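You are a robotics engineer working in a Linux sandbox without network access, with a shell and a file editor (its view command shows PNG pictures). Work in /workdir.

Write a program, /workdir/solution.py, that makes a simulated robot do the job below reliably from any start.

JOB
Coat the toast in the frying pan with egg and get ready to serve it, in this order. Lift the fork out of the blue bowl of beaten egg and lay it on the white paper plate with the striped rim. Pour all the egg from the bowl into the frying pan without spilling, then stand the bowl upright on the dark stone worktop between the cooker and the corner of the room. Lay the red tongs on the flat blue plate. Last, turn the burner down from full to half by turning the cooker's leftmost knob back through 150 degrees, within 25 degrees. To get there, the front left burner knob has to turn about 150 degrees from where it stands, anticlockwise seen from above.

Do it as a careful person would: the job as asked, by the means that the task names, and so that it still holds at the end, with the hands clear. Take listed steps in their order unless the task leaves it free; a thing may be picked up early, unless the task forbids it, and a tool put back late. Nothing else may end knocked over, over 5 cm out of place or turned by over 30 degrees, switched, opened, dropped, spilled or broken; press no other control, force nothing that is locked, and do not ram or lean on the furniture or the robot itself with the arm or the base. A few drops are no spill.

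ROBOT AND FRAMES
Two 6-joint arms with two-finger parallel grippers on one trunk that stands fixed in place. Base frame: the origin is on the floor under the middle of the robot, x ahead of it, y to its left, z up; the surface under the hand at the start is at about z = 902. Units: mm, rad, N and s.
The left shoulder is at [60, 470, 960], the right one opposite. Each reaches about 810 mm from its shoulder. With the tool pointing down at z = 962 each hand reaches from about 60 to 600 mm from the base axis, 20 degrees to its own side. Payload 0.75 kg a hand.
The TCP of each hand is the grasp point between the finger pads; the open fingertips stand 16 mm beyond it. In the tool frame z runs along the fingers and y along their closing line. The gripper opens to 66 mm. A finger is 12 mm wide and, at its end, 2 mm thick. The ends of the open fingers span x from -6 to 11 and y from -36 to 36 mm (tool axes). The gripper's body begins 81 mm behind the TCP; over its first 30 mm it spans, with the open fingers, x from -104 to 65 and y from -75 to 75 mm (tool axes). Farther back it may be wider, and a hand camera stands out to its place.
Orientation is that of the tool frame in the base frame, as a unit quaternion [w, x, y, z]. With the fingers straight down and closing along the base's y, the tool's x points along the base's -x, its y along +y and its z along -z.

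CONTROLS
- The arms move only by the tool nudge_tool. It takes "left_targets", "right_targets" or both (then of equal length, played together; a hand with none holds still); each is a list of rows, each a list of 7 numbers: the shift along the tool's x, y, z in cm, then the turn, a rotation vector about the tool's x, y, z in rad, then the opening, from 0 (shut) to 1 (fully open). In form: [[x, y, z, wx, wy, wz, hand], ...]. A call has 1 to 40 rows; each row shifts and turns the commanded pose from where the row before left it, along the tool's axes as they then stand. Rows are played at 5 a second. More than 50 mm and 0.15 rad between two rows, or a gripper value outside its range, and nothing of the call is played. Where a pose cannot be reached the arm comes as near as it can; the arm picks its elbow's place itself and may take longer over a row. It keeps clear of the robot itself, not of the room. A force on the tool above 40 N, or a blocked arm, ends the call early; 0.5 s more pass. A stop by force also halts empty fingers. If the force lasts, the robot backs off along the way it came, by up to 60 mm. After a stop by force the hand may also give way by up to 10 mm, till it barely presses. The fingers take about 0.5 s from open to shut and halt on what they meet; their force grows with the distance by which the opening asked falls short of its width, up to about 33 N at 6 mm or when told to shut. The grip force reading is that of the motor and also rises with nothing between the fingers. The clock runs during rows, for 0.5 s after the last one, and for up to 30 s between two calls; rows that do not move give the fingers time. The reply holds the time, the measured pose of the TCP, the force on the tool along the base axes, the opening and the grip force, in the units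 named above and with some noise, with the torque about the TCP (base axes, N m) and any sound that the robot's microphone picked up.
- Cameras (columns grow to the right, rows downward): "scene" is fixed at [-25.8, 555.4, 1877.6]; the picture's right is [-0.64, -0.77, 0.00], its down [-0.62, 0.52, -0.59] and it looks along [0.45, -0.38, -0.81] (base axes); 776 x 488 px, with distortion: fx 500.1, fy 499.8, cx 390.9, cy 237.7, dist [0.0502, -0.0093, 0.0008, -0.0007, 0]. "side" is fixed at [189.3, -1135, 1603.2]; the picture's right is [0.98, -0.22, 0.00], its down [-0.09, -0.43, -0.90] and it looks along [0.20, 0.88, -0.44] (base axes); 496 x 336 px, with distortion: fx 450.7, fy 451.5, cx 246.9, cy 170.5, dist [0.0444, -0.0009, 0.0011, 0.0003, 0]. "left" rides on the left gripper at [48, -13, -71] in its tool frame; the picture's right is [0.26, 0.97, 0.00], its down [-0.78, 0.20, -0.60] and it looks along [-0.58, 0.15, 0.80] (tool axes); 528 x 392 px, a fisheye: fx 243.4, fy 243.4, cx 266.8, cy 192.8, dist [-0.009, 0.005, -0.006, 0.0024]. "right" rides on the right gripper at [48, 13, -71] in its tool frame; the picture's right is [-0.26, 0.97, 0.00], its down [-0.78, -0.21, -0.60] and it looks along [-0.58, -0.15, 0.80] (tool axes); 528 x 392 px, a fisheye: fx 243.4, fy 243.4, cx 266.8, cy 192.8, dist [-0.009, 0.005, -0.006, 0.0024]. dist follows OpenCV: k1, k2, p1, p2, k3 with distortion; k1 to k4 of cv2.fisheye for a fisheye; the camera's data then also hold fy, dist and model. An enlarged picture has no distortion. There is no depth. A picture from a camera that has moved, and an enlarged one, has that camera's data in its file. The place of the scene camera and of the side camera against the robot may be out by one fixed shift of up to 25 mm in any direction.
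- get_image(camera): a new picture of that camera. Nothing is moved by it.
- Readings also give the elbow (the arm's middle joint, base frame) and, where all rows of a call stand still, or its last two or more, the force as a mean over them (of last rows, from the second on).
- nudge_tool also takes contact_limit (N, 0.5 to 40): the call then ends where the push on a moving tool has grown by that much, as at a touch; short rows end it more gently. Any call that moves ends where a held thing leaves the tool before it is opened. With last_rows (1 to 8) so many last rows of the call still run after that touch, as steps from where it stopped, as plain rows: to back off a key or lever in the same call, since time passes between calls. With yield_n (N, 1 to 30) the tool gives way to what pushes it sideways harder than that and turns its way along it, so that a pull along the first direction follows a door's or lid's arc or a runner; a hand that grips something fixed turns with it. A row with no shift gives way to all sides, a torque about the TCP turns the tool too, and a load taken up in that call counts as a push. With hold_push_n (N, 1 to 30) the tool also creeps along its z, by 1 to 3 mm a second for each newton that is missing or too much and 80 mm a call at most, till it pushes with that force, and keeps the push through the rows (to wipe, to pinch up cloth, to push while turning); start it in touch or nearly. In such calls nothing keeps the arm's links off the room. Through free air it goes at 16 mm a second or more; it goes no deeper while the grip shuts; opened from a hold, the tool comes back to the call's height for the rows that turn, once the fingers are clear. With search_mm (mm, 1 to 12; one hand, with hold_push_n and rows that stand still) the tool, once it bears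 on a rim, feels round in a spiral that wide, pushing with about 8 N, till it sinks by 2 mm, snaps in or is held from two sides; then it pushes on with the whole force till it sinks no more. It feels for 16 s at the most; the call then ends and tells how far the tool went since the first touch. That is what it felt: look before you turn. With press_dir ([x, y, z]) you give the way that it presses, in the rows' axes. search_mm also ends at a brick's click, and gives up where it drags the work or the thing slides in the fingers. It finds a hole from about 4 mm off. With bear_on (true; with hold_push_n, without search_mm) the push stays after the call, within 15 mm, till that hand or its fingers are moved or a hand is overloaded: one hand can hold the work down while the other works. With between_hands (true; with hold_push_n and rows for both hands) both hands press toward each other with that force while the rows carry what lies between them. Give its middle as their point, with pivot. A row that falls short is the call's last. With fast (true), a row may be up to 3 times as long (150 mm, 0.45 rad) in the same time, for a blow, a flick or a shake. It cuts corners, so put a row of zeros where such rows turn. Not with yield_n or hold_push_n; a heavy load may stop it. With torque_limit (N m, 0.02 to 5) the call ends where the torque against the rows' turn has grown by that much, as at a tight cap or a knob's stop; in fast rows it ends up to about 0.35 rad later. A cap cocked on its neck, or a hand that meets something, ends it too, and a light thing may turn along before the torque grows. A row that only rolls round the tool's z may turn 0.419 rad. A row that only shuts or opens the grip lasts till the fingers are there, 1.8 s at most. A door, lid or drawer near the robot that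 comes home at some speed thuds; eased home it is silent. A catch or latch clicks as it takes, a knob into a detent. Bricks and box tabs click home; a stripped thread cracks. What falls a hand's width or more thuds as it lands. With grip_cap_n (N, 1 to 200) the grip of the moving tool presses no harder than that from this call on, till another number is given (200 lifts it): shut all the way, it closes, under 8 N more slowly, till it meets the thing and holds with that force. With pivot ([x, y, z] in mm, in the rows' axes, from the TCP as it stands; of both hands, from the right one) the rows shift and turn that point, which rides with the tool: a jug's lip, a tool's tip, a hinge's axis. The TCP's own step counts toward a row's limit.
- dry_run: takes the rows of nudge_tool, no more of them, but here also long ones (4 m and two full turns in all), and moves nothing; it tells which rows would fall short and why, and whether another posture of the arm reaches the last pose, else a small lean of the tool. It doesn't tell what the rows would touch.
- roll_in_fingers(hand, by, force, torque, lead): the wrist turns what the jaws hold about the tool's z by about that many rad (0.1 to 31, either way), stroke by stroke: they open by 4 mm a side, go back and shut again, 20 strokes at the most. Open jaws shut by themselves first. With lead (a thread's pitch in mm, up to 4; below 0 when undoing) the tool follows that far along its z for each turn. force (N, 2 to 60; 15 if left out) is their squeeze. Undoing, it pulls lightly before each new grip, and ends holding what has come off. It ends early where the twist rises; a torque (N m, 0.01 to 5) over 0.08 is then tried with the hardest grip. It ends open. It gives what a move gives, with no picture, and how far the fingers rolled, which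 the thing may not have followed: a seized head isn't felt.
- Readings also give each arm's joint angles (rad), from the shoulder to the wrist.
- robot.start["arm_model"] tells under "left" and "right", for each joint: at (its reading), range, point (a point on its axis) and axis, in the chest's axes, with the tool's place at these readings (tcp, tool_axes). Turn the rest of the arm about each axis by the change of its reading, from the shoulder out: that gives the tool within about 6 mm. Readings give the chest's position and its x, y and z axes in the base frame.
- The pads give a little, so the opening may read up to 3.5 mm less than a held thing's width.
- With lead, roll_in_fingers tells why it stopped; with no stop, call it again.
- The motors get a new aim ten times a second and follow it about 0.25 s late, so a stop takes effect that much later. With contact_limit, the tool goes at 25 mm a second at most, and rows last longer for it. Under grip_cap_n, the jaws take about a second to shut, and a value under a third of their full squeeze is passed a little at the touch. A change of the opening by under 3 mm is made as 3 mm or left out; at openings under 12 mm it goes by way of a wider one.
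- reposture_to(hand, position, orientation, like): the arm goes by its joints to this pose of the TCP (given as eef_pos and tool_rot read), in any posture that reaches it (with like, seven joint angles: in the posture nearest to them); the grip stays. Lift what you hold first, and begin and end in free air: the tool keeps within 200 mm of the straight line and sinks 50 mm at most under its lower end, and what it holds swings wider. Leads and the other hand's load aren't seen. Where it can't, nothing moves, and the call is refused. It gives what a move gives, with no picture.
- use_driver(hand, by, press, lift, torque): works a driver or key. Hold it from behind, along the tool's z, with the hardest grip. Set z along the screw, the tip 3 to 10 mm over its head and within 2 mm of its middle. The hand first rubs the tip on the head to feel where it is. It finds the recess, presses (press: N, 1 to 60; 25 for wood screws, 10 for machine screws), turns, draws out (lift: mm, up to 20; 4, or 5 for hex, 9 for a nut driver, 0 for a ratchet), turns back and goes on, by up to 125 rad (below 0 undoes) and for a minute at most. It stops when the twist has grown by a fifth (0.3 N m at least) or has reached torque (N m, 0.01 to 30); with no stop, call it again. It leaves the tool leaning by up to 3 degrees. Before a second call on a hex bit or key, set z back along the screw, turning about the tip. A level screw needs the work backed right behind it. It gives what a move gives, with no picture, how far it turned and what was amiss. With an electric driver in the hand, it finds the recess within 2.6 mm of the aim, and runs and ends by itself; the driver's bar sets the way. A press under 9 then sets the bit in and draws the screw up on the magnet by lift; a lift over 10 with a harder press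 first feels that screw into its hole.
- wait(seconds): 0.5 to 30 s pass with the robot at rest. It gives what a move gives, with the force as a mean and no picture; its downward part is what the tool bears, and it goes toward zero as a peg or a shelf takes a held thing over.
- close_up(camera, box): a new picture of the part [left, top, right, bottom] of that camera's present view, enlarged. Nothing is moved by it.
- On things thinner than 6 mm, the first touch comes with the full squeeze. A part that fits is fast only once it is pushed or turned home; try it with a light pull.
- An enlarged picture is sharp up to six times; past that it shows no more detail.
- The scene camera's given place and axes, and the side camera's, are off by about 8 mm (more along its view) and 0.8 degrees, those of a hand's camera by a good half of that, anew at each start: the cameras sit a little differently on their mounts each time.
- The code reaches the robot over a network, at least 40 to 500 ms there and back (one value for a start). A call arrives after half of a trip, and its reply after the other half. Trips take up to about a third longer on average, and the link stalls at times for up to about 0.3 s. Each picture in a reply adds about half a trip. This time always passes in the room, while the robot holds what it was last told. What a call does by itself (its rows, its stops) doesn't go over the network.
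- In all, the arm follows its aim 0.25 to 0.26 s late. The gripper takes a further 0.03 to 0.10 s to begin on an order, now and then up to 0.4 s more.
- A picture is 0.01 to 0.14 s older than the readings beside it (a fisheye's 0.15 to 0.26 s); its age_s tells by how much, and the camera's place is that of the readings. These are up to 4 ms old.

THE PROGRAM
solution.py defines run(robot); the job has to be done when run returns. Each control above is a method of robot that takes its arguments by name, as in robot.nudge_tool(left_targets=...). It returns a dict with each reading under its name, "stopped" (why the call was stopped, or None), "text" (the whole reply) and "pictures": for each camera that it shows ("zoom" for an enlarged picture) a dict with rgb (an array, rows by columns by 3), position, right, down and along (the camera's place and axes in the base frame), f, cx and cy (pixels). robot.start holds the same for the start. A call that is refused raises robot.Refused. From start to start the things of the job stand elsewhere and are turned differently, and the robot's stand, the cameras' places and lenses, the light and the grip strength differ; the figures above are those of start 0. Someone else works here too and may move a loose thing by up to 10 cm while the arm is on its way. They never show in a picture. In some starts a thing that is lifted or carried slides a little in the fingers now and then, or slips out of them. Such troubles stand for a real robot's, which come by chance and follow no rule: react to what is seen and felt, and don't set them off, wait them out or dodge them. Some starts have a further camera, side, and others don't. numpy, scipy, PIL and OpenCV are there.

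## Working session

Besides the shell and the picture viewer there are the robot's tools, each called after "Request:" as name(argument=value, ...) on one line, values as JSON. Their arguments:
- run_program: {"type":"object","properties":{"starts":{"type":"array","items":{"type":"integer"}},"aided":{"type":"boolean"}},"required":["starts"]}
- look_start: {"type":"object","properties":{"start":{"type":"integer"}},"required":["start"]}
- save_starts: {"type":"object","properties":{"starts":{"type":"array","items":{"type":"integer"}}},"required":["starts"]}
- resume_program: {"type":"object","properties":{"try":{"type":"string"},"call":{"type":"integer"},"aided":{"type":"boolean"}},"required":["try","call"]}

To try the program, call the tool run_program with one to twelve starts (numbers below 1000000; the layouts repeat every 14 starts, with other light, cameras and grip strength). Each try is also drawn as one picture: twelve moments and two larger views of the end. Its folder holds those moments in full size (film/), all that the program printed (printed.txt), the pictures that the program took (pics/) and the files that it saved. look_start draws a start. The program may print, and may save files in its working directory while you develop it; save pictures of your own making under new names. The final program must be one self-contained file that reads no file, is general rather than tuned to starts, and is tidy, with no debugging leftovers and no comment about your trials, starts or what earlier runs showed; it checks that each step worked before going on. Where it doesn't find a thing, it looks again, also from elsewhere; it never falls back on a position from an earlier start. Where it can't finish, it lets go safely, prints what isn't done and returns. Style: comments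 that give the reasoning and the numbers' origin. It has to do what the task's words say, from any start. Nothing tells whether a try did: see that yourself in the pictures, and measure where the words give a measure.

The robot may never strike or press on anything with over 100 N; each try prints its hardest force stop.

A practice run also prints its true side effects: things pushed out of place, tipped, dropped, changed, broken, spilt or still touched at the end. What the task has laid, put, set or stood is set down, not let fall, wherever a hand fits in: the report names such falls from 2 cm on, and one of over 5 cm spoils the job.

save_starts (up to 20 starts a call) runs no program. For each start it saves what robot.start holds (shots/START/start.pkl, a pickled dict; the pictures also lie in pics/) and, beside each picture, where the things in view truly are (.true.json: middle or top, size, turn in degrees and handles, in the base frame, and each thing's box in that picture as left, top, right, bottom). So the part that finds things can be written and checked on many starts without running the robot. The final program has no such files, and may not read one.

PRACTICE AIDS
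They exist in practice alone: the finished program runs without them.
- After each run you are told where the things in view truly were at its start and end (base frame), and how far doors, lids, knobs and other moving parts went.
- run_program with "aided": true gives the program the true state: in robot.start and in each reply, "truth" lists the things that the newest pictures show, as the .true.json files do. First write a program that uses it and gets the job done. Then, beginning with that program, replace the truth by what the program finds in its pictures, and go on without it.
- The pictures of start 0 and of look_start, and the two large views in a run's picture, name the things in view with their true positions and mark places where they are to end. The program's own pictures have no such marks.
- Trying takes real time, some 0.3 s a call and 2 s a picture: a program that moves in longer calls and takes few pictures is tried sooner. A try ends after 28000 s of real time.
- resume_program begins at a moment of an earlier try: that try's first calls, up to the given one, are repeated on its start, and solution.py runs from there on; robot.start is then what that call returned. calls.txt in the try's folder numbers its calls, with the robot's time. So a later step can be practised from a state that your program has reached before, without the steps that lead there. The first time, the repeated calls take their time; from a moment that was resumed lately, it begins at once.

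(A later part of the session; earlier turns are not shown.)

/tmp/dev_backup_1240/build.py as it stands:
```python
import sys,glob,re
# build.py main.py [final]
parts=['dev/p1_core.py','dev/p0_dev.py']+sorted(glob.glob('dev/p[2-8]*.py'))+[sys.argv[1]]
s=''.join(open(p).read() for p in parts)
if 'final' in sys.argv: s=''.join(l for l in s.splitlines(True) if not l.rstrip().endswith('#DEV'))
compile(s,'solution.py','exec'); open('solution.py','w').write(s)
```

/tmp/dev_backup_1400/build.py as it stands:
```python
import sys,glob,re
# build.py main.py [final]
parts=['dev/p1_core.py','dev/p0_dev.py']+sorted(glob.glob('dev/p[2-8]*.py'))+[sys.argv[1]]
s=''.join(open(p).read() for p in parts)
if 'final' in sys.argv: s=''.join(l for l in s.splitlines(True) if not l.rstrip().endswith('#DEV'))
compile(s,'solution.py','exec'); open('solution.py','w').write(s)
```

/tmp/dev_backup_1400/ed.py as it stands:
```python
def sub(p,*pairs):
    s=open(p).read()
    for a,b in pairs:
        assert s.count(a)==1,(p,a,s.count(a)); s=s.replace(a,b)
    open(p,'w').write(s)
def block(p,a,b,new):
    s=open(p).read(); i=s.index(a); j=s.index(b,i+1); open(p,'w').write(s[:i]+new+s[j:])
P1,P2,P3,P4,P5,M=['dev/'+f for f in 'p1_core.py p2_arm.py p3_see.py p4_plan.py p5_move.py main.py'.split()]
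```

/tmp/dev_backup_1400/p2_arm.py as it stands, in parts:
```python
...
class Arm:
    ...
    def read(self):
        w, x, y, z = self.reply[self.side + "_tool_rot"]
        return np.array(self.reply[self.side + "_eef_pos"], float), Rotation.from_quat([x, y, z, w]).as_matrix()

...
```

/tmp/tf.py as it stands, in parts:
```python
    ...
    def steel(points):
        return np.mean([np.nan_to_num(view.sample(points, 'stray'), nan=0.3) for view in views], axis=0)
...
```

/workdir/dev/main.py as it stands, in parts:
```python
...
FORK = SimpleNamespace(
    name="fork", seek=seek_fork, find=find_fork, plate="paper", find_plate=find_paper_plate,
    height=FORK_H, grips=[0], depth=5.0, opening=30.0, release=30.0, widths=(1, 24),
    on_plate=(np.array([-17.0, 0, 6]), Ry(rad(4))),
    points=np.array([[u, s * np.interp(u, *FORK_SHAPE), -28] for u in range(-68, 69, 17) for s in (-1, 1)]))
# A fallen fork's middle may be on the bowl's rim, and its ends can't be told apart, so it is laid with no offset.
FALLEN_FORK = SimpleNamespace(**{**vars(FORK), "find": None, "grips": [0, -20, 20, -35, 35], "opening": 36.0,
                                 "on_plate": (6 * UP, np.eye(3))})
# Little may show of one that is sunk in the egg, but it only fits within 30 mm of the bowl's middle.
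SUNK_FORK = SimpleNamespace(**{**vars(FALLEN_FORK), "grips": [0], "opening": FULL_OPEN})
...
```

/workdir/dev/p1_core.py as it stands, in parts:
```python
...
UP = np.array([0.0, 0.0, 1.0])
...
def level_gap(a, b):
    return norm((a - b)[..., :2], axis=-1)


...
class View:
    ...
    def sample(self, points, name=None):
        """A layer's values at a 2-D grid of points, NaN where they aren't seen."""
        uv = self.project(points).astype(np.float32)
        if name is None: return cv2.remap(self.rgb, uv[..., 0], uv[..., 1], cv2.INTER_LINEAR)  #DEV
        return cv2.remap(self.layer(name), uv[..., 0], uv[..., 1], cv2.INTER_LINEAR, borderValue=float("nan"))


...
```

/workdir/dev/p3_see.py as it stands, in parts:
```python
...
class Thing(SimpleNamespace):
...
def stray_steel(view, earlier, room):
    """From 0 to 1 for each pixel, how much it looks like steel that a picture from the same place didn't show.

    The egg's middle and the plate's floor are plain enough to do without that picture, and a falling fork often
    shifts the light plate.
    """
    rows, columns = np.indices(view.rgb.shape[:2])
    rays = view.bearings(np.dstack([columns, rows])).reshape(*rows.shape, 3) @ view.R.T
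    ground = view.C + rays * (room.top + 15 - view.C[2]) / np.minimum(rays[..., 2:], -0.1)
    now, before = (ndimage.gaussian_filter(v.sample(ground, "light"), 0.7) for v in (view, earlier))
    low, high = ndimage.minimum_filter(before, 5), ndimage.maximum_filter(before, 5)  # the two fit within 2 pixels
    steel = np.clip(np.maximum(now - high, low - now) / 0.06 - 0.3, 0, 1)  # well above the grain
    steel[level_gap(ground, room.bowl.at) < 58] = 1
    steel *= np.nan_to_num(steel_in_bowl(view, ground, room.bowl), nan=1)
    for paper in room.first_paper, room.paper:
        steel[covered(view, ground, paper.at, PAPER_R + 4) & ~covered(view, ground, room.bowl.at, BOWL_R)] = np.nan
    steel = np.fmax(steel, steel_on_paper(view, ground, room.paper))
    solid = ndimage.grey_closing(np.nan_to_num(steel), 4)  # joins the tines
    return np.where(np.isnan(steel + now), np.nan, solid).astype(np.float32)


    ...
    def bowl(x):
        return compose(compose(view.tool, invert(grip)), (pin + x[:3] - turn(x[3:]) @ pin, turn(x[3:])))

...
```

Request:
run_program(starts=[37,34,21,29,24], aided=true)

```text
start 37: the program ran to its end; ended at 268 s after 141 calls; force stops 1, the hardest at 40 N; side effects: none; picture: runs/021_start37/film.png
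truly, at the start (base frame, mm): salad fork middle [564.0, 267.0, 930.0], turned -6.0 degrees; paper plate middle [603.0, 486.0, 923.0], turned -175.0 degrees; plastic bowl middle [565.0, 266.0, 943.0], turned -16.0 degrees; frying pan middle [516.0, 25.0, 955.0], turned 155.0 degrees; corner worktop top [700.0, 410.0, 914.0], turned -90.0 degrees; tongs middle [465.0, -285.0, 929.0], turned -90.0 degrees; side plate middle [620.0, -326.0, 924.0], turned -104.0 degrees; front left burner knob middle [350.0, 52.0, 901.0], turned to 300.0 degrees (shut 0.0, open 300.0); rear right burner knob middle [350.0, -443.0, 901.0], turned to 0.0 degrees (shut 0.0, open 300.0); front right burner knob middle [350.0, -532.0, 901.0], turned to 0.0 degrees (shut 0.0, open 300.0); oven dial middle [339.0, -335.0, 899.0], turned to 0.0 degrees (shut 0.0, open 280.0); rear left burner knob middle [350.0, -37.0, 901.0], turned to 0.0 degrees (shut 0.0, open 300.0)
truly, at the end (base frame, mm): salad fork middle [627.0, 486.0, 935.0], turned -17.0 degrees; paper plate middle [601.0, 495.0, 923.0], turned -172.0 degrees; plastic bowl middle [565.0, 266.0, 943.0], turned -16.0 degrees; frying pan middle [516.0, 25.0, 955.0], turned 155.0 degrees; corner worktop top [700.0, 410.0, 914.0], turned -90.0 degrees; tongs middle [465.0, -285.0, 929.0], turned -90.0 degrees; side plate middle [620.0, -326.0, 924.0], turned -104.0 degrees; front left burner knob middle [350.0, 52.0, 901.0], turned to 300.0 degrees (shut 0.0, open 300.0); butter pat middle [596.0, 488.0, 921.0]; rear right burner knob middle [350.0, -443.0, 901.0], turned to 0.0 degrees (shut 0.0, open 300.0); front right burner knob middle [350.0, -532.0, 901.0], turned to 0.0 degrees (shut 0.0, open 300.0); paper napkin middle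 [786.0, 329.0, 915.0], its own corners [[702.0, 373.0, 914.0], [769.0, 236.0, 915.0], [769.0, 236.0, 916.0], [702.0, 373.0, 915.0]], 53% lying open; paper napkin middle [791.0, 316.0, 914.0], its own corners [[717.0, 375.0, 914.0], [757.0, 229.0, 914.0], [757.0, 229.0, 915.0], [717.0, 375.0, 915.0]], 53% lying open; oven dial middle [339.0, -335.0, 899.0], turned to 0.0 degrees (shut 0.0, open 280.0); coconut pouch middle [864.0, 454.0, 991.0], turned -83.0 degrees; paper straw middle [895.0, 402.0, 1022.0], turned 94.0 degrees
truly, parts that move: front left burner knob turns from 0 (shut) to 300 (open) degrees: 300 at the start, 300 to 300 on the way, 300 at the end; rear right burner knob turns from 0 (shut) to 300 (open) degrees: 0 at the start, 0 to 0 on the way, 0 at the end; front right burner knob turns from 0 (shut) to 300 (open) degrees: 0 at the start, 0 to 0 on the way, 0 at the end; oven dial turns from 0 (shut) to 280 (open) degrees: 0 at the start, 0 to 0 on the way, 0 at the end; rear left burner knob turns from 0 (shut) to 300 (open) degrees: 0 at the start, 0 to 0 on the way, 0 at the end; coffee maker lid turns from 0 (shut) to 95 (open) degrees: -0 at the start, -0 to -0 on the way, -0 at the end; right browning dial turns from 0 (shut) to 250 (open) degrees: 100 at the start, 100 to 100 on the way, 100 at the end; coffee maker switch slides from 0 (shut) to 16 (open) mm: 0 at the start, 0 to 0 on the way, 0 at the end

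start 34: the program ran to its end; ended at 189 s after 119 calls; force stops 0; side effects: none; picture: runs/021_start34/film.png
truly, at the start (base frame, mm): salad fork middle [514.0, 267.0, 930.0], turned -6.0 degrees; paper plate middle [549.0, 593.0, 923.0], turned 30.0 degrees; plastic bowl middle [515.0, 266.0, 943.0], turned -16.0 degrees; frying pan middle [466.0, 25.0, 955.0], turned 155.0 degrees; corner worktop top [650.0, 410.0, 914.0], turned -90.0 degrees; tongs middle [415.0, -285.0, 929.0], turned -90.0 degrees; side plate middle [570.0, -270.0, 924.0], turned -90.0 degrees; front left burner knob middle [300.0, 52.0, 901.0], turned to 300.0 degrees (shut 0.0, open 300.0); rear right burner knob middle [300.0, -443.0, 901.0], turned to 0.0 degrees (shut 0.0, open 300.0); front right burner knob middle [300.0, -532.0, 901.0], turned to 0.0 degrees (shut 0.0, open 300.0); oven dial middle [289.0, -335.0, 899.0], turned to 0.0 degrees (shut 0.0, open 280.0); rear left burner knob middle [300.0, -37.0, 901.0], turned to 0.0 degrees (shut 0.0, open 300.0); buttered toast middle [539.0, -8.0, 926.0]
truly, at the end (base frame, mm): salad fork middle [556.0, 594.0, 927.0], turned 3.0 degrees; paper plate middle [549.0, 593.0, 923.0], turned 30.0 degrees; plastic bowl middle [515.0, 266.0, 943.0], turned -16.0 degrees; frying pan middle [466.0, 25.0, 955.0], turned 155.0 degrees; corner worktop top [650.0, 410.0, 914.0], turned -90.0 degrees; tongs middle [415.0, -285.0, 929.0], turned -90.0 degrees; side plate middle [570.0, -270.0, 924.0], turned -90.0 degrees; front left burner knob middle [300.0, 52.0, 901.0], turned to 300.0 degrees (shut 0.0, open 300.0); butter pat middle [535.0, 564.0, 921.0]; right toaster lever middle [651.0, 774.0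, 1010.0], slid to -0.0 (shut 0.0, open 52.0); rear right burner knob middle [300.0, -443.0, 901.0], turned to 0.0 degrees (shut 0.0, open 300.0); left toaster lever middle [639.0, 835.0, 1010.0], slid to -0.0 (shut 0.0, open 52.0); steel carafe middle [326.0, 734.0, 980.0], turned -32.0 degrees; front right burner knob middle [300.0, -532.0, 901.0], turned to 0.0 degrees (shut 0.0, open 300.0); empty slotted block middle [790.0, 650.0, 1011.0], turned -82.0 degrees; toaster middle [686.0, 812.0, 991.0], turned -79.0 degrees
truly, parts that move: front left burner knob turns from 0 (shut) to 300 (open) degrees: 300 at the start, 300 to 300 on the way, 300 at the end; rear right burner knob turns from 0 (shut) to 300 (open) degrees: 0 at the start, 0 to 0 on the way, 0 at the end; front right burner knob turns from 0 (shut) to 300 (open) degrees: 0 at the start, 0 to 0 on the way, 0 at the end; oven dial turns from 0 (shut) to 280 (open) degrees: 0 at the start, 0 to 0 on the way, 0 at the end; rear left burner knob turns from 0 (shut) to 300 (open) degrees: 0 at the start, 0 to 0 on the way, 0 at the end; coffee maker switch slides from 0 (shut) to 16 (open) mm: 0 at the start, 0 to 0 on the way, 0 at the end; coffee maker lid turns from 0 (shut) to 95 (open) degrees: -0 at the start, -0 to -0 on the way, -0 at the end; right browning dial turns from 0 (shut) to 250 (open) degrees: 100 at the start, 100 to 100 on the way, 100 at the end

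start 21: the program ran to its end; ended at 165 s after 83 calls; force stops 0; side effects: none; picture: runs/021_start21/film.png
truly, at the start (base frame, mm): salad fork middle [564.0, 267.0, 930.0], turned -6.0 degrees; paper plate middle [525.0, 502.0, 923.0], turned -70.0 degrees; plastic bowl middle [565.0, 266.0, 943.0], turned -16.0 degrees; frying pan middle [516.0, 25.0, 955.0], turned 155.0 degrees; corner worktop top [700.0, 410.0, 914.0], turned -90.0 degrees; tongs middle [465.0, -285.0, 929.0], turned -90.0 degrees; side plate middle [629.0, -314.0, 924.0], turned -103.0 degrees; front left burner knob middle [350.0, 52.0, 901.0], turned to 300.0 degrees (shut 0.0, open 300.0); rear right burner knob middle [350.0, -443.0, 901.0], turned to 0.0 degrees (shut 0.0, open 300.0); front right burner knob middle [350.0, -532.0, 901.0], turned to 0.0 degrees (shut 0.0, open 300.0); oven dial middle [339.0, -335.0, 899.0], turned to 0.0 degrees (shut 0.0, open 280.0); rear left burner knob middle [350.0, -37.0, 901.0], turned to 0.0 degrees (shut 0.0, open 300.0); buttered toast middle [589.0, -8.0, 926.0]
truly, at the end (base frame, mm): salad fork middle [571.0, 523.0, 928.0], turned 23.0 degrees; paper plate middle [524.0, 502.0, 923.0], turned -70.0 degrees; plastic bowl middle [565.0, 266.0, 943.0], turned -16.0 degrees; frying pan middle [516.0, 25.0, 955.0], turned 155.0 degrees; corner worktop top [700.0, 410.0, 914.0], turned -90.0 degrees; tongs middle [465.0, -285.0, 929.0], turned -90.0 degrees; side plate middle [629.0, -314.0, 924.0], turned -103.0 degrees; front left burner knob middle [350.0, 52.0, 901.0], turned to 300.0 degrees (shut 0.0, open 300.0); butter pat middle [497.0, 520.0, 921.0]; coffee maker switch middle [366.0, 688.0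, 1126.0], slid to 0.0 (shut 0.0, open 16.0); rear right burner knob middle [350.0, -443.0, 901.0], turned to 0.0 degrees (shut 0.0, open 300.0); front right burner knob middle [350.0, -532.0, 901.0], turned to 0.0 degrees (shut 0.0, open 300.0); coffee maker lid middle [364.0, 744.0, 1143.0], turned to -0.0 degrees (shut 0.0, open 95.0); right browning dial middle [631.0, 748.0, 957.0], turned to 100.0 degrees (shut 0.0, open 250.0); steel carafe middle [376.0, 734.0, 980.0], turned -32.0 degrees; oven dial middle [339.0, -335.0, 899.0], turned to 0.0 degrees (shut 0.0, open 280.0)
truly, parts that move: front left burner knob turns from 0 (shut) to 300 (open) degrees: 300 at the start, 300 to 300 on the way, 300 at the end; rear right burner knob turns from 0 (shut) to 300 (open) degrees: 0 at the start, 0 to 0 on the way, 0 at the end; front right burner knob turns from 0 (shut) to 300 (open) degrees: 0 at the start, 0 to 0 on the way, 0 at the end; oven dial turns from 0 (shut) to 280 (open) degrees: 0 at the start, 0 to 0 on the way, 0 at the end; rear left burner knob turns from 0 (shut) to 300 (open) degrees: 0 at the start, 0 to 0 on the way, 0 at the end; pan cabinet drawer slides from 0 (shut) to 392 (open) mm: 0 at the start, 0 to 0 on the way, 0 at the end; coffee maker switch slides from 0 (shut) to 16 (open) mm: 0 at the start, 0 to 0 on the way, 0 at the end; coffee maker lid turns from 0 (shut) to 95 (open) degrees: -0 at the start, -0 to -0 on the way, -0 at the end

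start 29: the program ran to its end; ended at 426 s after 239 calls; force stops 0; side effects: fork was dropped, not set down; salad fork was let fall 9 cm into its place; picture: runs/021_start29/film.png
truly, at the start (base frame, mm): salad fork middle [514.0, 267.0, 930.0], turned -6.0 degrees; paper plate middle [555.0, 573.0, 923.0], turned 144.0 degrees; plastic bowl middle [515.0, 266.0, 943.0], turned -16.0 degrees; frying pan middle [466.0, 25.0, 955.0], turned 155.0 degrees; corner worktop top [650.0, 410.0, 914.0], turned -90.0 degrees; tongs middle [415.0, -285.0, 929.0], turned -90.0 degrees; side plate middle [570.0, -270.0, 924.0], turned -90.0 degrees; front left burner knob middle [300.0, 52.0, 901.0], turned to 300.0 degrees (shut 0.0, open 300.0); rear right burner knob middle [300.0, -443.0, 901.0], turned to 0.0 degrees (shut 0.0, open 300.0); front right burner knob middle [300.0, -532.0, 901.0], turned to 0.0 degrees (shut 0.0, open 300.0); oven dial middle [289.0, -335.0, 899.0], turned to 0.0 degrees (shut 0.0, open 280.0); rear left burner knob middle [300.0, -37.0, 901.0], turned to 0.0 degrees (shut 0.0, open 300.0)
truly, at the end (base frame, mm): salad fork middle [527.0, 271.0, 928.0], turned -38.0 degrees; paper plate middle [555.0, 573.0, 923.0], turned 144.0 degrees; plastic bowl middle [516.0, 265.0, 943.0], turned -16.0 degrees; frying pan middle [466.0, 25.0, 955.0], turned 155.0 degrees; corner worktop top [650.0, 410.0, 914.0], turned -90.0 degrees; tongs middle [415.0, -285.0, 929.0], turned -90.0 degrees; side plate middle [570.0, -270.0, 924.0], turned -90.0 degrees; front left burner knob middle [300.0, 52.0, 901.0], turned to 300.0 degrees (shut 0.0, open 300.0); oven dial middle [289.0, -335.0, 899.0], turned to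 0.0 degrees (shut 0.0, open 280.0); rear right burner knob middle [300.0, -443.0, 901.0], turned to 0.0 degrees (shut 0.0, open 300.0); front right burner knob middle [300.0, -532.0, 901.0], turned to 0.0 degrees (shut 0.0, open 300.0); coffee maker switch middle [316.0, 688.0, 1126.0], slid to 0.0 (shut 0.0, open 16.0); coffee maker lid middle [314.0, 744.0, 1143.0], turned to -0.0 degrees (shut 0.0, open 95.0); steel carafe middle [326.0, 734.0, 980.0], turned -32.0 degrees; butter pat middle [588.0, 573.0, 921.0]; rear left burner knob middle [300.0, -37.0, 901.0], turned to 0.0 degrees (shut 0.0, open 300.0)
truly, parts that move: front left burner knob turns from 0 (shut) to 300 (open) degrees: 300 at the start, 300 to 300 on the way, 300 at the end; rear right burner knob turns from 0 (shut) to 300 (open) degrees: 0 at the start, 0 to 0 on the way, 0 at the end; front right burner knob turns from 0 (shut) to 300 (open) degrees: 0 at the start, 0 to 0 on the way, 0 at the end; oven dial turns from 0 (shut) to 280 (open) degrees: 0 at the start, 0 to 0 on the way, 0 at the end; rear left burner knob turns from 0 (shut) to 300 (open) degrees: 0 at the start, 0 to 0 on the way, 0 at the end; pan cabinet drawer slides from 0 (shut) to 392 (open) mm: 0 at the start, 0 to 0 on the way, 0 at the end; coffee maker switch slides from 0 (shut) to 16 (open) mm: 0 at the start, 0 to 0 on the way, 0 at the end; coffee maker lid turns from 0 (shut) to 95 (open) degrees: -0 at the start, -0 to -0 on the way, -0 at the end
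Stopped while laying the fork on the paper plate: the fork won't stay on the plate.
Not done: laying the fork on the paper plate; pouring the egg into the pan; standing the bowl on the worktop; laying the tongs on the blue plate; turning the burner down

start 24: the program ran to its end; ended at 129 s after 80 calls; force stops 0; side effects: none; picture: runs/021_start24/film.png
truly, at the start (base frame, mm): salad fork middle [514.0, 267.0, 930.0], turned -6.0 degrees; paper plate middle [480.0, 516.0, 923.0], turned 158.0 degrees; plastic bowl middle [515.0, 266.0, 943.0], turned -16.0 degrees; frying pan middle [466.0, 25.0, 955.0], turned 155.0 degrees; corner worktop top [650.0, 410.0, 914.0], turned -90.0 degrees; tongs middle [415.0, -285.0, 929.0], turned -90.0 degrees; side plate middle [554.0, -302.0, 924.0], turned 93.0 degrees; front left burner knob middle [300.0, 52.0, 901.0], turned to 300.0 degrees (shut 0.0, open 300.0); rear right burner knob middle [300.0, -443.0, 901.0], turned to 0.0 degrees (shut 0.0, open 300.0); front right burner knob middle [300.0, -532.0, 901.0], turned to 0.0 degrees (shut 0.0, open 300.0); oven dial middle [289.0, -335.0, 899.0], turned to 0.0 degrees (shut 0.0, open 280.0); rear left burner knob middle [300.0, -37.0, 901.0], turned to 0.0 degrees (shut 0.0, open 300.0); buttered toast middle [539.0, -8.0, 926.0]
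truly, at the end (base frame, mm): salad fork middle [505.0, 478.0, 928.0], turned -60.0 degrees; paper plate middle [480.0, 516.0, 923.0], turned 158.0 degrees; plastic bowl middle [515.0, 266.0, 943.0], turned -16.0 degrees; frying pan middle [466.0, 25.0, 955.0], turned 155.0 degrees; corner worktop top [650.0, 410.0, 914.0], turned -90.0 degrees; tongs middle [415.0, -285.0, 929.0], turned -90.0 degrees; side plate middle [554.0, -302.0, 924.0], turned 93.0 degrees; front left burner knob middle [300.0, 52.0, 901.0], turned to 300.0 degrees (shut 0.0, open 300.0); butter pat middle [512.0, 523.0, 921.0]; coffee maker switch middle [316.0, 688.0, 1126.0], slid to 0.0 (shut 0.0, open 16.0); rear right burner knob middle [300.0, -443.0, 901.0], turned to 0.0 degrees (shut 0.0, open 300.0); front right burner knob middle [300.0, -532.0, 901.0], turned to 0.0 degrees (shut 0.0, open 300.0); coffee maker lid middle [314.0, 744.0, 1143.0], turned to -0.0 degrees (shut 0.0, open 95.0); right browning dial middle [581.0, 748.0, 957.0], turned to 100.0 degrees (shut 0.0, open 250.0); steel carafe middle [326.0, 734.0, 980.0], turned -32.0 degrees; oven dial middle [289.0, -335.0, 899.0], turned to 0.0 degrees (shut 0.0, open 280.0)
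truly, parts that move: front left burner knob turns from 0 (shut) to 300 (open) degrees: 300 at the start, 300 to 300 on the way, 300 at the end; rear right burner knob turns from 0 (shut) to 300 (open) degrees: 0 at the start, 0 to 0 on the way, 0 at the end; front right burner knob turns from 0 (shut) to 300 (open) degrees: 0 at the start, 0 to 0 on the way, 0 at the end; oven dial turns from 0 (shut) to 280 (open) degrees: 0 at the start, 0 to 0 on the way, 0 at the end; rear left burner knob turns from 0 (shut) to 300 (open) degrees: 0 at the start, 0 to 0 on the way, 0 at the end; pan cabinet drawer slides from 0 (shut) to 392 (open) mm: 0 at the start, 0 to 0 on the way, 0 at the end; coffee maker switch slides from 0 (shut) to 16 (open) mm: 0 at the start, 0 to 0 on the way, 0 at the end; coffee maker lid turns from 0 (shut) to 95 (open) degrees: -0 at the start, -0 to -0 on the way, -0 at the end
```

```bash
cd /workdir && for s in 37 34 29 21; do echo == $s; sed -n '/DROP/,$p' runs/021_start$s/trace.txt | grep -E "DROP|fallen|TAKE|> fork|slipped|lay |force|> plate|g=3" | sed -E "s/\(\(\[[^]]*\]\), [0-9.-]*\)//; s/'foot.*//; s/'size[^]]*\]//; s/'name[^,]*,//; s/\[\([0-9.-]+, \(\[.*//; s/stopped in row.*/STOP/; s/wall=.*p=/p=/; s/off=.*w=/w=/" | awk '/g=3/{if(g++>0)next} !/g=3/{g=0} 1' | cut -c1-190 | head -22; done
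```

```text
== 37
  > DROP 0.25 [ 568.4  326.8 1028.3]
  > slipped [568.4 326.9 937.6]
  > fallen fork [568.4 326.9 937.6] (([554.8, 416.1, 918.9]), yaw=2.736, pitch=-0.018, score=0.173)  [{ 'centre': [587.0, 416.0, 924.0], , 'yaw': -3.0, 'tilt': 87, 
  > lay 4.808 150.0
  > plate from above (([602.2, 494.9, 925.3]), score=0.001)
  > plate (([602.2, 494.9, 925.3]), score=0.001)
  > fork None 
  > fork None 
  > fork None 
   t=215.8 p=[ 316.  122. 1188.] w=66.0 g=0.0 STOP
  > fork (([626.5, 483.4, 932.6]), score=0.316, yaw=2.757)
  > fork None 
  > fork (([628.4, 481.4, 932.6]), score=0.310, yaw=2.757) 
== 34
  > DROP 0.141 [ 519.9  310.4 1028.9]
  > slipped [519.5 311.1 940.7]
  > fallen fork [519.5 311.1 940.7] (([528.3, 270.6, 938.2]), yaw=2.848, pitch=0.070, score=0.197)  [{ 'centre': [521.0, 281.0, 926.0], , 'yaw': -30.0, 'tilt': 169, 
  > TAKE FAILED
  > fallen fork [517.8 264.7 933.7] (([525.5, 264.3, 942.9]), yaw=-0.125, pitch=0.067, score=0.194)  [{ 'centre': [521.0, 281.0, 926.0], , 'yaw': -30.0, 'tilt': 169, 
  > lay 0.763 0.0
  > plate (([547.9, 594.1, 926.8]), score=0.002)
  > fork (([551.3, 593.8, 935.7]), score=0.576, yaw=0.069) 
== 29
  > DROP 0.100 [ 519.6  303.4 1026.3]
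  > slipped [519.6 303.6 935.6]
  > fallen fork [519.6 303.6 935.6] (([523.6, 269.9, 927.7]), yaw=-1.570, pitch=-0.047, score=0.157)  [{ 'centre': [515.0, 268.0, 928.0], , 'yaw': -14.0, 'tilt': 87, 
  > TAKE FAILED
  > fallen fork [518.7 264.9 928.6] (([520.6, 270.9, 933.4]), yaw=1.565, pitch=0.055, score=0.151)  [{ 'centre': [515.0, 266.0, 928.0], , 'yaw': -14.0, 'tilt': 87, 
  > TAKE FAILED
  > fallen fork [518.5 264.8 928.6] (([520.5, 270.9, 935. ]), yaw=-1.570, pitch=-0.081, score=0.127)  [{ 'centre': [518.0, 263.0, 928.0], , 'yaw': -16.0, 'tilt': 87, 
  > TAKE FAILED
  > fallen fork [518.8 264.8 928.6] (([520.6, 268.9, 932.1]), yaw=-1.577, pitch=-0.071, score=0.134)  [{ 'centre': [519.0, 266.0, 928.0], , 'yaw': -20.0, 'tilt': 87, 
  > TAKE FAILED
  > fallen fork [519.  264.7 928.6] (([518.8, 270.8, 935.6]), yaw=1.562, pitch=0.086, score=0.152)  [{ 'centre': [521.0, 268.0, 928.0], , 'yaw': -27.0, 'tilt': 87, 
  > TAKE FAILED
  > fallen fork [519.3 264.7 928.6] (([521.3, 268.5, 934.7]), yaw=1.565, pitch=0.080, score=0.150)  [{ 'centre': [524.0, 270.0, 928.0], , 'yaw': -33.0, 'tilt': 87, 
  > TAKE FAILED
  > fallen fork [519.3 264.3 928.6] (([521.3, 268.3, 931.1]), yaw=1.569, pitch=0.066, score=0.149)  [{ 'centre': [527.0, 271.0, 928.0], , 'yaw': -38.0, 'tilt': 87, 
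== 21
  > DROP 0.201 [ 552.7  313.8 1020.2]
  > slipped [552.7 314.  936.3]
  > fallen fork [552.7 314.  936.3] (([526.6, 308. , 961.3]), yaw=-0.000, pitch=0.436, score=0.478)  [{ 'centre': [540.0, 309.0, 958.0], , 'yaw': -3.0, 'tilt': 25, 
   t=137.9 p=[543. 308. 959.] w=4.4 g=33.1 
  > lay 3.126 29.999
   t=143.1 p=[540. 509. 993.] w=4.4 g=32.9 
  > plate from above (([524.9, 502.2, 923.1]), score=0.002)
   t=149.3 p=[541. 510. 993.] w=4.4 g=32.8 
  > plate (([524.9, 502.2, 923.1]), score=0.002)
   t=150.9 p=[539. 511. 963.] w=4.4 g=33.2 
  > fork (([561. , 519.2, 931.3]), score=0.625, yaw=3.473) 
```

```bash
cd /workdir && cat > /tmp/e.py <<'EOF'
exec(open('dev/ed.py').read())
sub(P3,("    steel[level_gap(ground, room.bowl.at) < 58] = 1\n","    streak = ndimage.maximum_filter(earlier.sample(ground, \"white\"), 9) > 0.72  # of a lamp\n    steel[(level_gap(ground, room.bowl.at) < 58) & ~streak] = 1\n"))
sub(M,("""# A fallen fork's middle may be on the bowl's rim, and its ends can't be told apart, so it is laid with no offset.
FALLEN_FORK = SimpleNamespace(**{**vars(FORK), "find": None, "grips": [0, -20, 20, -35, 35], "opening": 36.0,
                                 "on_plate": (6 * UP, np.eye(3))})
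""","""# A fallen fork is found less exactly, and its middle may be on the bowl's rim.
FALLEN_FORK = SimpleNamespace(**{**vars(FORK), "find": None, "grips": [0, -20, 20, -35, 35], "opening": 36.0})
"""))
EOF
python3 /tmp/e.py; python3 dev/build.py dev/main.py; grep -B4 -A3 "passed its limit" runs/021_start37/trace.txt | cut -c1-330; (python3 /tmp/t7.py 018;python3 /tmp/t7.py 020) | grep -E " r [0-9]{1,2} " > /tmp/o1 & (python3 /tmp/t7.py 021;  python3 /tmp/t7.py 019)| grep -E " r [0-9]{1,2} |21_start37"; wait; cat /tmp/o1
```

```text
   t=195.7 wall=539 l n=6  p=[ 451.  541. 1141.] off=[ 1.2  0.5 -4.8] rot=[-0.2  1.  -0.4] m=82 F=[-14.  -3. -12.] w=66.0 g=0.2 
   view 43 left wall=546
   t=198.0 wall=549 l n=6  p=[ 350.  422. 1186.] off=[-0.3  1.7  0.8] rot=[-0.  -0.7  0.1] m=52 F=[ 3.  1. -8.] w=66.0 g=0.2 
   view 44 left wall=552
   t=215.8 wall=590 l n=9  p=[ 316.  122. 1188.] off=[ 0.8 11.9  2.5] rot=[-1.6 -1.9  0.2] m=4 F=[ 6. -9. 10.] w=66.0 g=0.0 stopped in row 9 (left hand): the force on the tool passed its limit at 40 N (the readings are from after the stop); the commanded pose is now the measured one
   t=216.8 wall=593 l n=2  p=[ 313.  117. 1189.] off=[-1.5  6.5  3.1] rot=[-2.4 -2.1  0.3] m=4 F=[-15.  20. -28.] w=66.0 g=0.1 
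   view 45 left wall=596
   t=219.1 wall=599 l n=6  p=[ 390.   63. 1166.] off=[  5.5  -7.2 -20.1] rot=[-0.9 -1.7  0.4] m=1 F=[-11.  17. -13.] w=66.0 g=0.0 
021_start21 score 0.49 off [-12.9  -1.7   3.6] dyaw -177 pitch -26 tilt 25 z 958.0 r 52 11.6s
021_start24 score 0.47 off [-13.6  -1.    4.4] dyaw -177 pitch -29 tilt 27 z 960.0 r 59 13.6s
021_start29 score 0.09 off [ 4.1 -1.3  3.9] dyaw -1 pitch -11 tilt 87 z 928.0 r 5 11.2s
021_start34 score 0.21 off [ 13.3 -14.3  18.6] dyaw -155 pitch -4 tilt 169 z 926.0 r 17 10.0s
021_start37 score 0.17 off [-31.4  -1.5  -5.5] dyaw -21 pitch 0 tilt 87 z 924.0 r 151 13.2s
019_start20 score 0.44 off [ 6.  -0.2  4.5] dyaw 3 pitch 5 tilt 0 z 930.0 r 4 12.2s
019_start24 score 0.45 off [-12.   -0.1   3.5] dyaw -176 pitch -28 tilt 28 z 961.0 r 62 10.2s
019_start34 score 0.08 off [11.2 16.1 13.3] dyaw 159 pitch -4 tilt 87 z 928.0 r 17 10.4s
018_start20 score 0.16 off [ 6.6 17.2 17.8] dyaw -19 pitch 5 tilt 169 z 926.0 r 24 11.0s
018_start21 score 0.47 off [-11.4  -1.3   1.4] dyaw -178 pitch -24 tilt 25 z 958.0 r 51 9.5s
018_start29 score 0.54 off [ 5.  -1.6  3.5] dyaw 2 pitch 10 tilt 0 z 930.0 r 7 10.5s
020_start20 score 0.40 off [12.   0.3  6.6] dyaw -178 pitch -10 tilt 0 z 930.0 r 8 10.6s
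020_start35 score 0.47 off [ 7.3 -0.1  7.2] dyaw 180 pitch -9 tilt 0 z 930.0 r 10 16.0s
020_start37 score 0.19 off [ 5.5  5.6 12.7] dyaw 169 pitch -4 tilt 169 z 926.0 r 23 9.9s
```

```bash
cd /workdir && cat dev/p0_dev.py && wc -l dev/*.py solution.py && cat dev/p5_move.py
```

```text
import re, pickle, time, traceback  #DEV
np.set_printoptions(precision=1,suppress=True,linewidth=200,legacy='1.25')  #DEV
_TR=[]  #DEV
def TRACE(*a):  #DEV
    _TR.append(' '.join(map(str,a)))  #DEV
KEPT=[]; MOVES=[]; NOTES={}; T0=time.time(); DRY=False; DROP='fork'  #DEV
def KEEP(view,side): KEPT.append(view); TRACE(f'   view {len(KEPT)-1} {side} wall={time.time()-T0:.0f}')  #DEV
def LOG(arm,rows,options,free=False):  #DEV
    r=arm.reply; p,R=arm.pose; F=np.array(r[arm.side+'_ft_force']); MOVES.append((arm.side,arm.chain.inverse(*arm.told),arm.chain.inverse(*arm.read),F,r[arm.side+'_wrist_torque'],len(rows),arm.way.copy(),free,arm.chain.readings(*arm.goal),bool(arm.held),r['t'],r['stopped']))  #DEV
    TRACE(f"   t={r['t']:.1f} wall={time.time()-T0:.0f} {arm.side[0]} n={len(rows)} {options or ''} p={p.round(0)} off={(p-arm.goal[0]).round(1)} rot={np.degrees(rotvec(R@arm.goal[1].T))} m={arm.chain.margin(p,R):.0f} F={F.round(0)} w={arm.width} g={r[arm.side+'_gripper_force']}", r['stopped'] or '', *[f'{k}={v}' for k,v in r.items() if 'sound' in k or 'hear' in k or 'short' in k])  #DEV
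def DUMP(**k): open('trace.txt','w').write('\n'.join(_TR)); pickle.dump(dict(views=[dict(v.__dict__,layers={},chain=v.chain and (v.chain.mirror,v.chain.errors)) for v in KEPT],moves=MOVES,notes=NOTES,**k),open('log.pkl','wb'))  #DEV
def SAY(*a): TRACE('  >',re.sub(r'(\.\d{3})\d+',r'\1',' '.join(map(str,a)).replace('Thing(at=array','(').replace('array','')))  #DEV
    66 dev/base0.py
     6 dev/build.py
    25 dev/cam.py
     8 dev/ed.py
    27 dev/fitq.py
    19 dev/forkset.py
    13 dev/lint.py
    34 dev/load.py
    22 dev/load0.py
   433 dev/main.py
    12 dev/mont.py
    12 dev/p0_dev.py
   394 dev/p1_core.py
   114 dev/p2_arm.py
   433 dev/p3_see.py
   277 dev/p4_plan.py
   139 dev/p5_move.py
    51 dev/plantest.py
     9 dev/poses.py
    22 dev/resume.py
    59 dev/sfm.py
     8 dev/show.py
    30 dev/x1.py
    31 dev/x2.py
    35 dev/x3.py
  1802 solution.py
  4081 total


# ---------------------------------------------------------------- getting about and looking

def travel(arm, room, goal, gap=35.0, **pace):
    """Go to a pose, lifting on the way as far as it takes for the hand and its load to pass over everything."""
    stops, path, lifts = [arm.pose, goal], [], []
    if arm.chain.way_margin(*stops) == -np.inf:  # the last joint has to go the long way round
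        if arm.held:
            raise Failed("the wrist can't get there without tipping its load")
        stops.insert(1, arm.chain.forward(np.mean([arm.chain.readings(*pose) for pose in stops], axis=0))[:2])
    for a, b in zip(stops, stops[1:]):
        n = int(max(apart(a, b) / [29, 0.115])) + 1  # about a row at the usual pace
        path += [between(a, b, k / n) for k in range(n + 1)]
    for k, pose in enumerate(path):
        points = np.vstack([hand_points(arm, pose), finger_points(pose, arm.opening)])
        if arm.held:
            points = np.vstack([points, placed(compose(pose, invert(arm.held.grip)), arm.held.points)])
        back = np.array([-lack(room.from_wall(points), 10), 0, 0])
        path[k] = pose[0] + back, pose[1]
        lifts.append(max(0.0, room.rise(points + back, gap)))
    path = [drawn_in(arm, raised(pose, lift)) for pose, lift in zip(path, ndimage.maximum_filter1d(lifts, 3))]
    arm.move(path + [goal], **pace)


def drawn_in(arm, pose):
    """The pose, drawn in level towards the shoulder where the arm would be within 20 mm of straight."""
    w = pose[0] - HAND * pose[1][:, 2] - arm.chain.shoulder
    excess = norm(w[:2]) - np.sqrt(max((UPPER_LEN + FOREARM - 20) ** 2 - w[2] ** 2, 1e4))
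    return pose[0] - max(0.0, excess) * unit(at_height(w, 0)), pose[1]


# The left hand's round (the right one's is its mirror image): place above the surface, and yaw, lean and the
# lean's heading in degrees. It stays 200 mm up, and turns and leans every way so that each joint's error shows.
ROUND = [((330, 130, 230), (0, 0, 0)), ((400, 90, 230), (-20, 20, -20)), ((470, 60, 210), (-40, 35, -40)),
         ((440, 170, 220), (-10, 40, -85)), ((450, 260, 210), (-60, 0, 0)), ((460, 270, 200), (0, 0, 0)),
         ((450, 300, 220), (55, 10, 0)), ((480, 330, 190), (-10, 40, -10)), ((440, 430, 220), (10, 35, 70)),
         ((480, 520, 210), (10, 10, 10)), ((380, 400, 250), (0, 0, 0))]
ROUND_SHIFTS = [(0, 0, 0), (-30, 20, 20), (-15, -20, 40)]
GAZE = unit([-0.31, 0.0, 0.95])  # in the tool's axes: where the camera sees most beside and between the fingers


def look_round(arm, room, shift):
    views, m = [], -arm.chain.mirror
    for (x, y, z), (yaw, lean, lean_to) in ROUND:
        place = np.array([x, m * y, room.top + z]) + shift
        arm.move([(place, tool_down(m * rad(yaw), rad(lean), m * rad(lean_to)))], speed=200, spin=0.7)
        views.append(arm.look())
    return views


def get_bearings(arm, room):
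    """Calibrate an arm on a round of pictures, and on further rounds if too few points of the room fit."""
    views = []
    for shift in ROUND_SHIFTS:
        views += look_round(arm, room, shift)
        fitting = calibrate(arm.chain, views)
        SAY(arm.side, fitting, np.degrees(arm.chain.errors[:6]).round(2).tolist(), arm.chain.errors[6:9])  #DEV
        if (fitting >= 12).sum() >= 8 and np.abs(arm.chain.errors[:6]).max() < rad(12):
            return views
        arm.chain.adopt(np.zeros(12))
        for view in views:
            view.place()
    raise Failed(f"the {arm.side} camera's pictures don't fit together")


def best_of(sightings):
    return max(filter(None, sightings), key=lambda thing: thing.score, default=None)


def first_sight(arm, room, views, name, find):
    """The best sighting of a thing in the pictures of a round; further rounds are added until there is one."""
    fresh = views
    for shift in ROUND_SHIFTS[1:] + [None]:
        thing = best_of(map(find, fresh))
        if thing:
            SAY(name, thing)  #DEV
            return thing
        if shift:
            fresh = look_round(arm, room, shift)
            views += fresh
    raise Failed(f"the {name} is not to be seen")


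def viewpoint(arm, target, distance, aside=0.0, lean=0.0):
    """A pose that shows the target from a distance, facing aside from straight out; it leans as the reach asks."""
    facing = heading(target - arm.chain.shoulder) + aside
    camera = np.array([48.0, 13 * arm.chain.mirror, -71.0])
    for lean in np.arange(lean, rad(70), rad(5)):
        R = tool_down(facing, lean, facing)
        pose = target - R @ (camera + distance * GAZE), R
        if arm.chain.margin(*pose) > 35:
            break
    return drawn_in(arm, pose)


def look_for(arm, room, name, find, near, distance):
    """Find a thing again near where it was: from straight on, from both sides, and at last on a whole round.

    find gets a picture and the place to search round. A thing that turns up over 40 mm away was seen from the side,
    and less exactly, so the hand goes over it and looks again, up to twice.
    """
    arm.opening, misses, sightings = FULL_OPEN, 0, 0
    while True:
        farther, aside = [(0, 0.0), (50, 0.7), (50, -0.7)][misses]
        travel(arm, room, viewpoint(arm, near, distance + farther, aside))
        thing = find(arm.look(), near)
        SAY(name, thing, find_fork.all if name == 'fork' else '')  #DEV
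        if thing and (level_gap(thing.at, near) < 40 or sightings >= 2):
            return thing
        if not thing and misses == 2:
            if sightings > 2:
                raise Failed(f"the {name} is not to be seen from close by")
            thing = first_sight(arm, room, [], name, lambda view: find(view, near))
        near, misses, sightings = (thing.at, 0, sightings + 1) if thing else (near, misses + 1, sightings)


def look_at_knob(arm, room):
    """See the knob along its axis, or from beside that where glare or the pan's handle hides its marks."""
    arm.opening = FULL_OPEN
    # The knobs are on the cooker's front, a hand's length nearer than the pan's rim.
    near = room.knob.at if room.knob else at_height(room.pan.at - [PAN_R + 120, -50, 0], room.top - 20)
    for facing, shift in (0, 0), (0, 0), (-35, 0), (35, 0), (0, 120), (0, -120), (-60, 0):
        aside = rad(facing) - heading(near - arm.chain.shoulder)
        travel(arm, room, viewpoint(arm, near + [0, shift, 0], 260, aside, rad(7)))
        view = arm.look()
        lamp = find_lamp(view, room.top, near, 40 + 200 * (room.knob is None))
        near = lamp.at - PANEL @ MARKS[0] if lamp and not room.knob else near
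        knob = find_knob(view, near)
        SAY('knob', lamp, knob and (knob.at, np.degrees(knob.pointer), knob.score), norm(find_knob.debug[0], axis=1))  #DEV
        if knob:
            room.knob, room.handle = knob, find_handle([view], room.pan, room.handle) or room.handle
            return
    raise Failed("the knob is not to be seen")


def park(arm, room):
    arm.opening = FULL_OPEN
    travel(arm, room, (arm.chain.shoulder * [0, 0.8, 0] + [300, 0, room.top + 230], DOWN))
```

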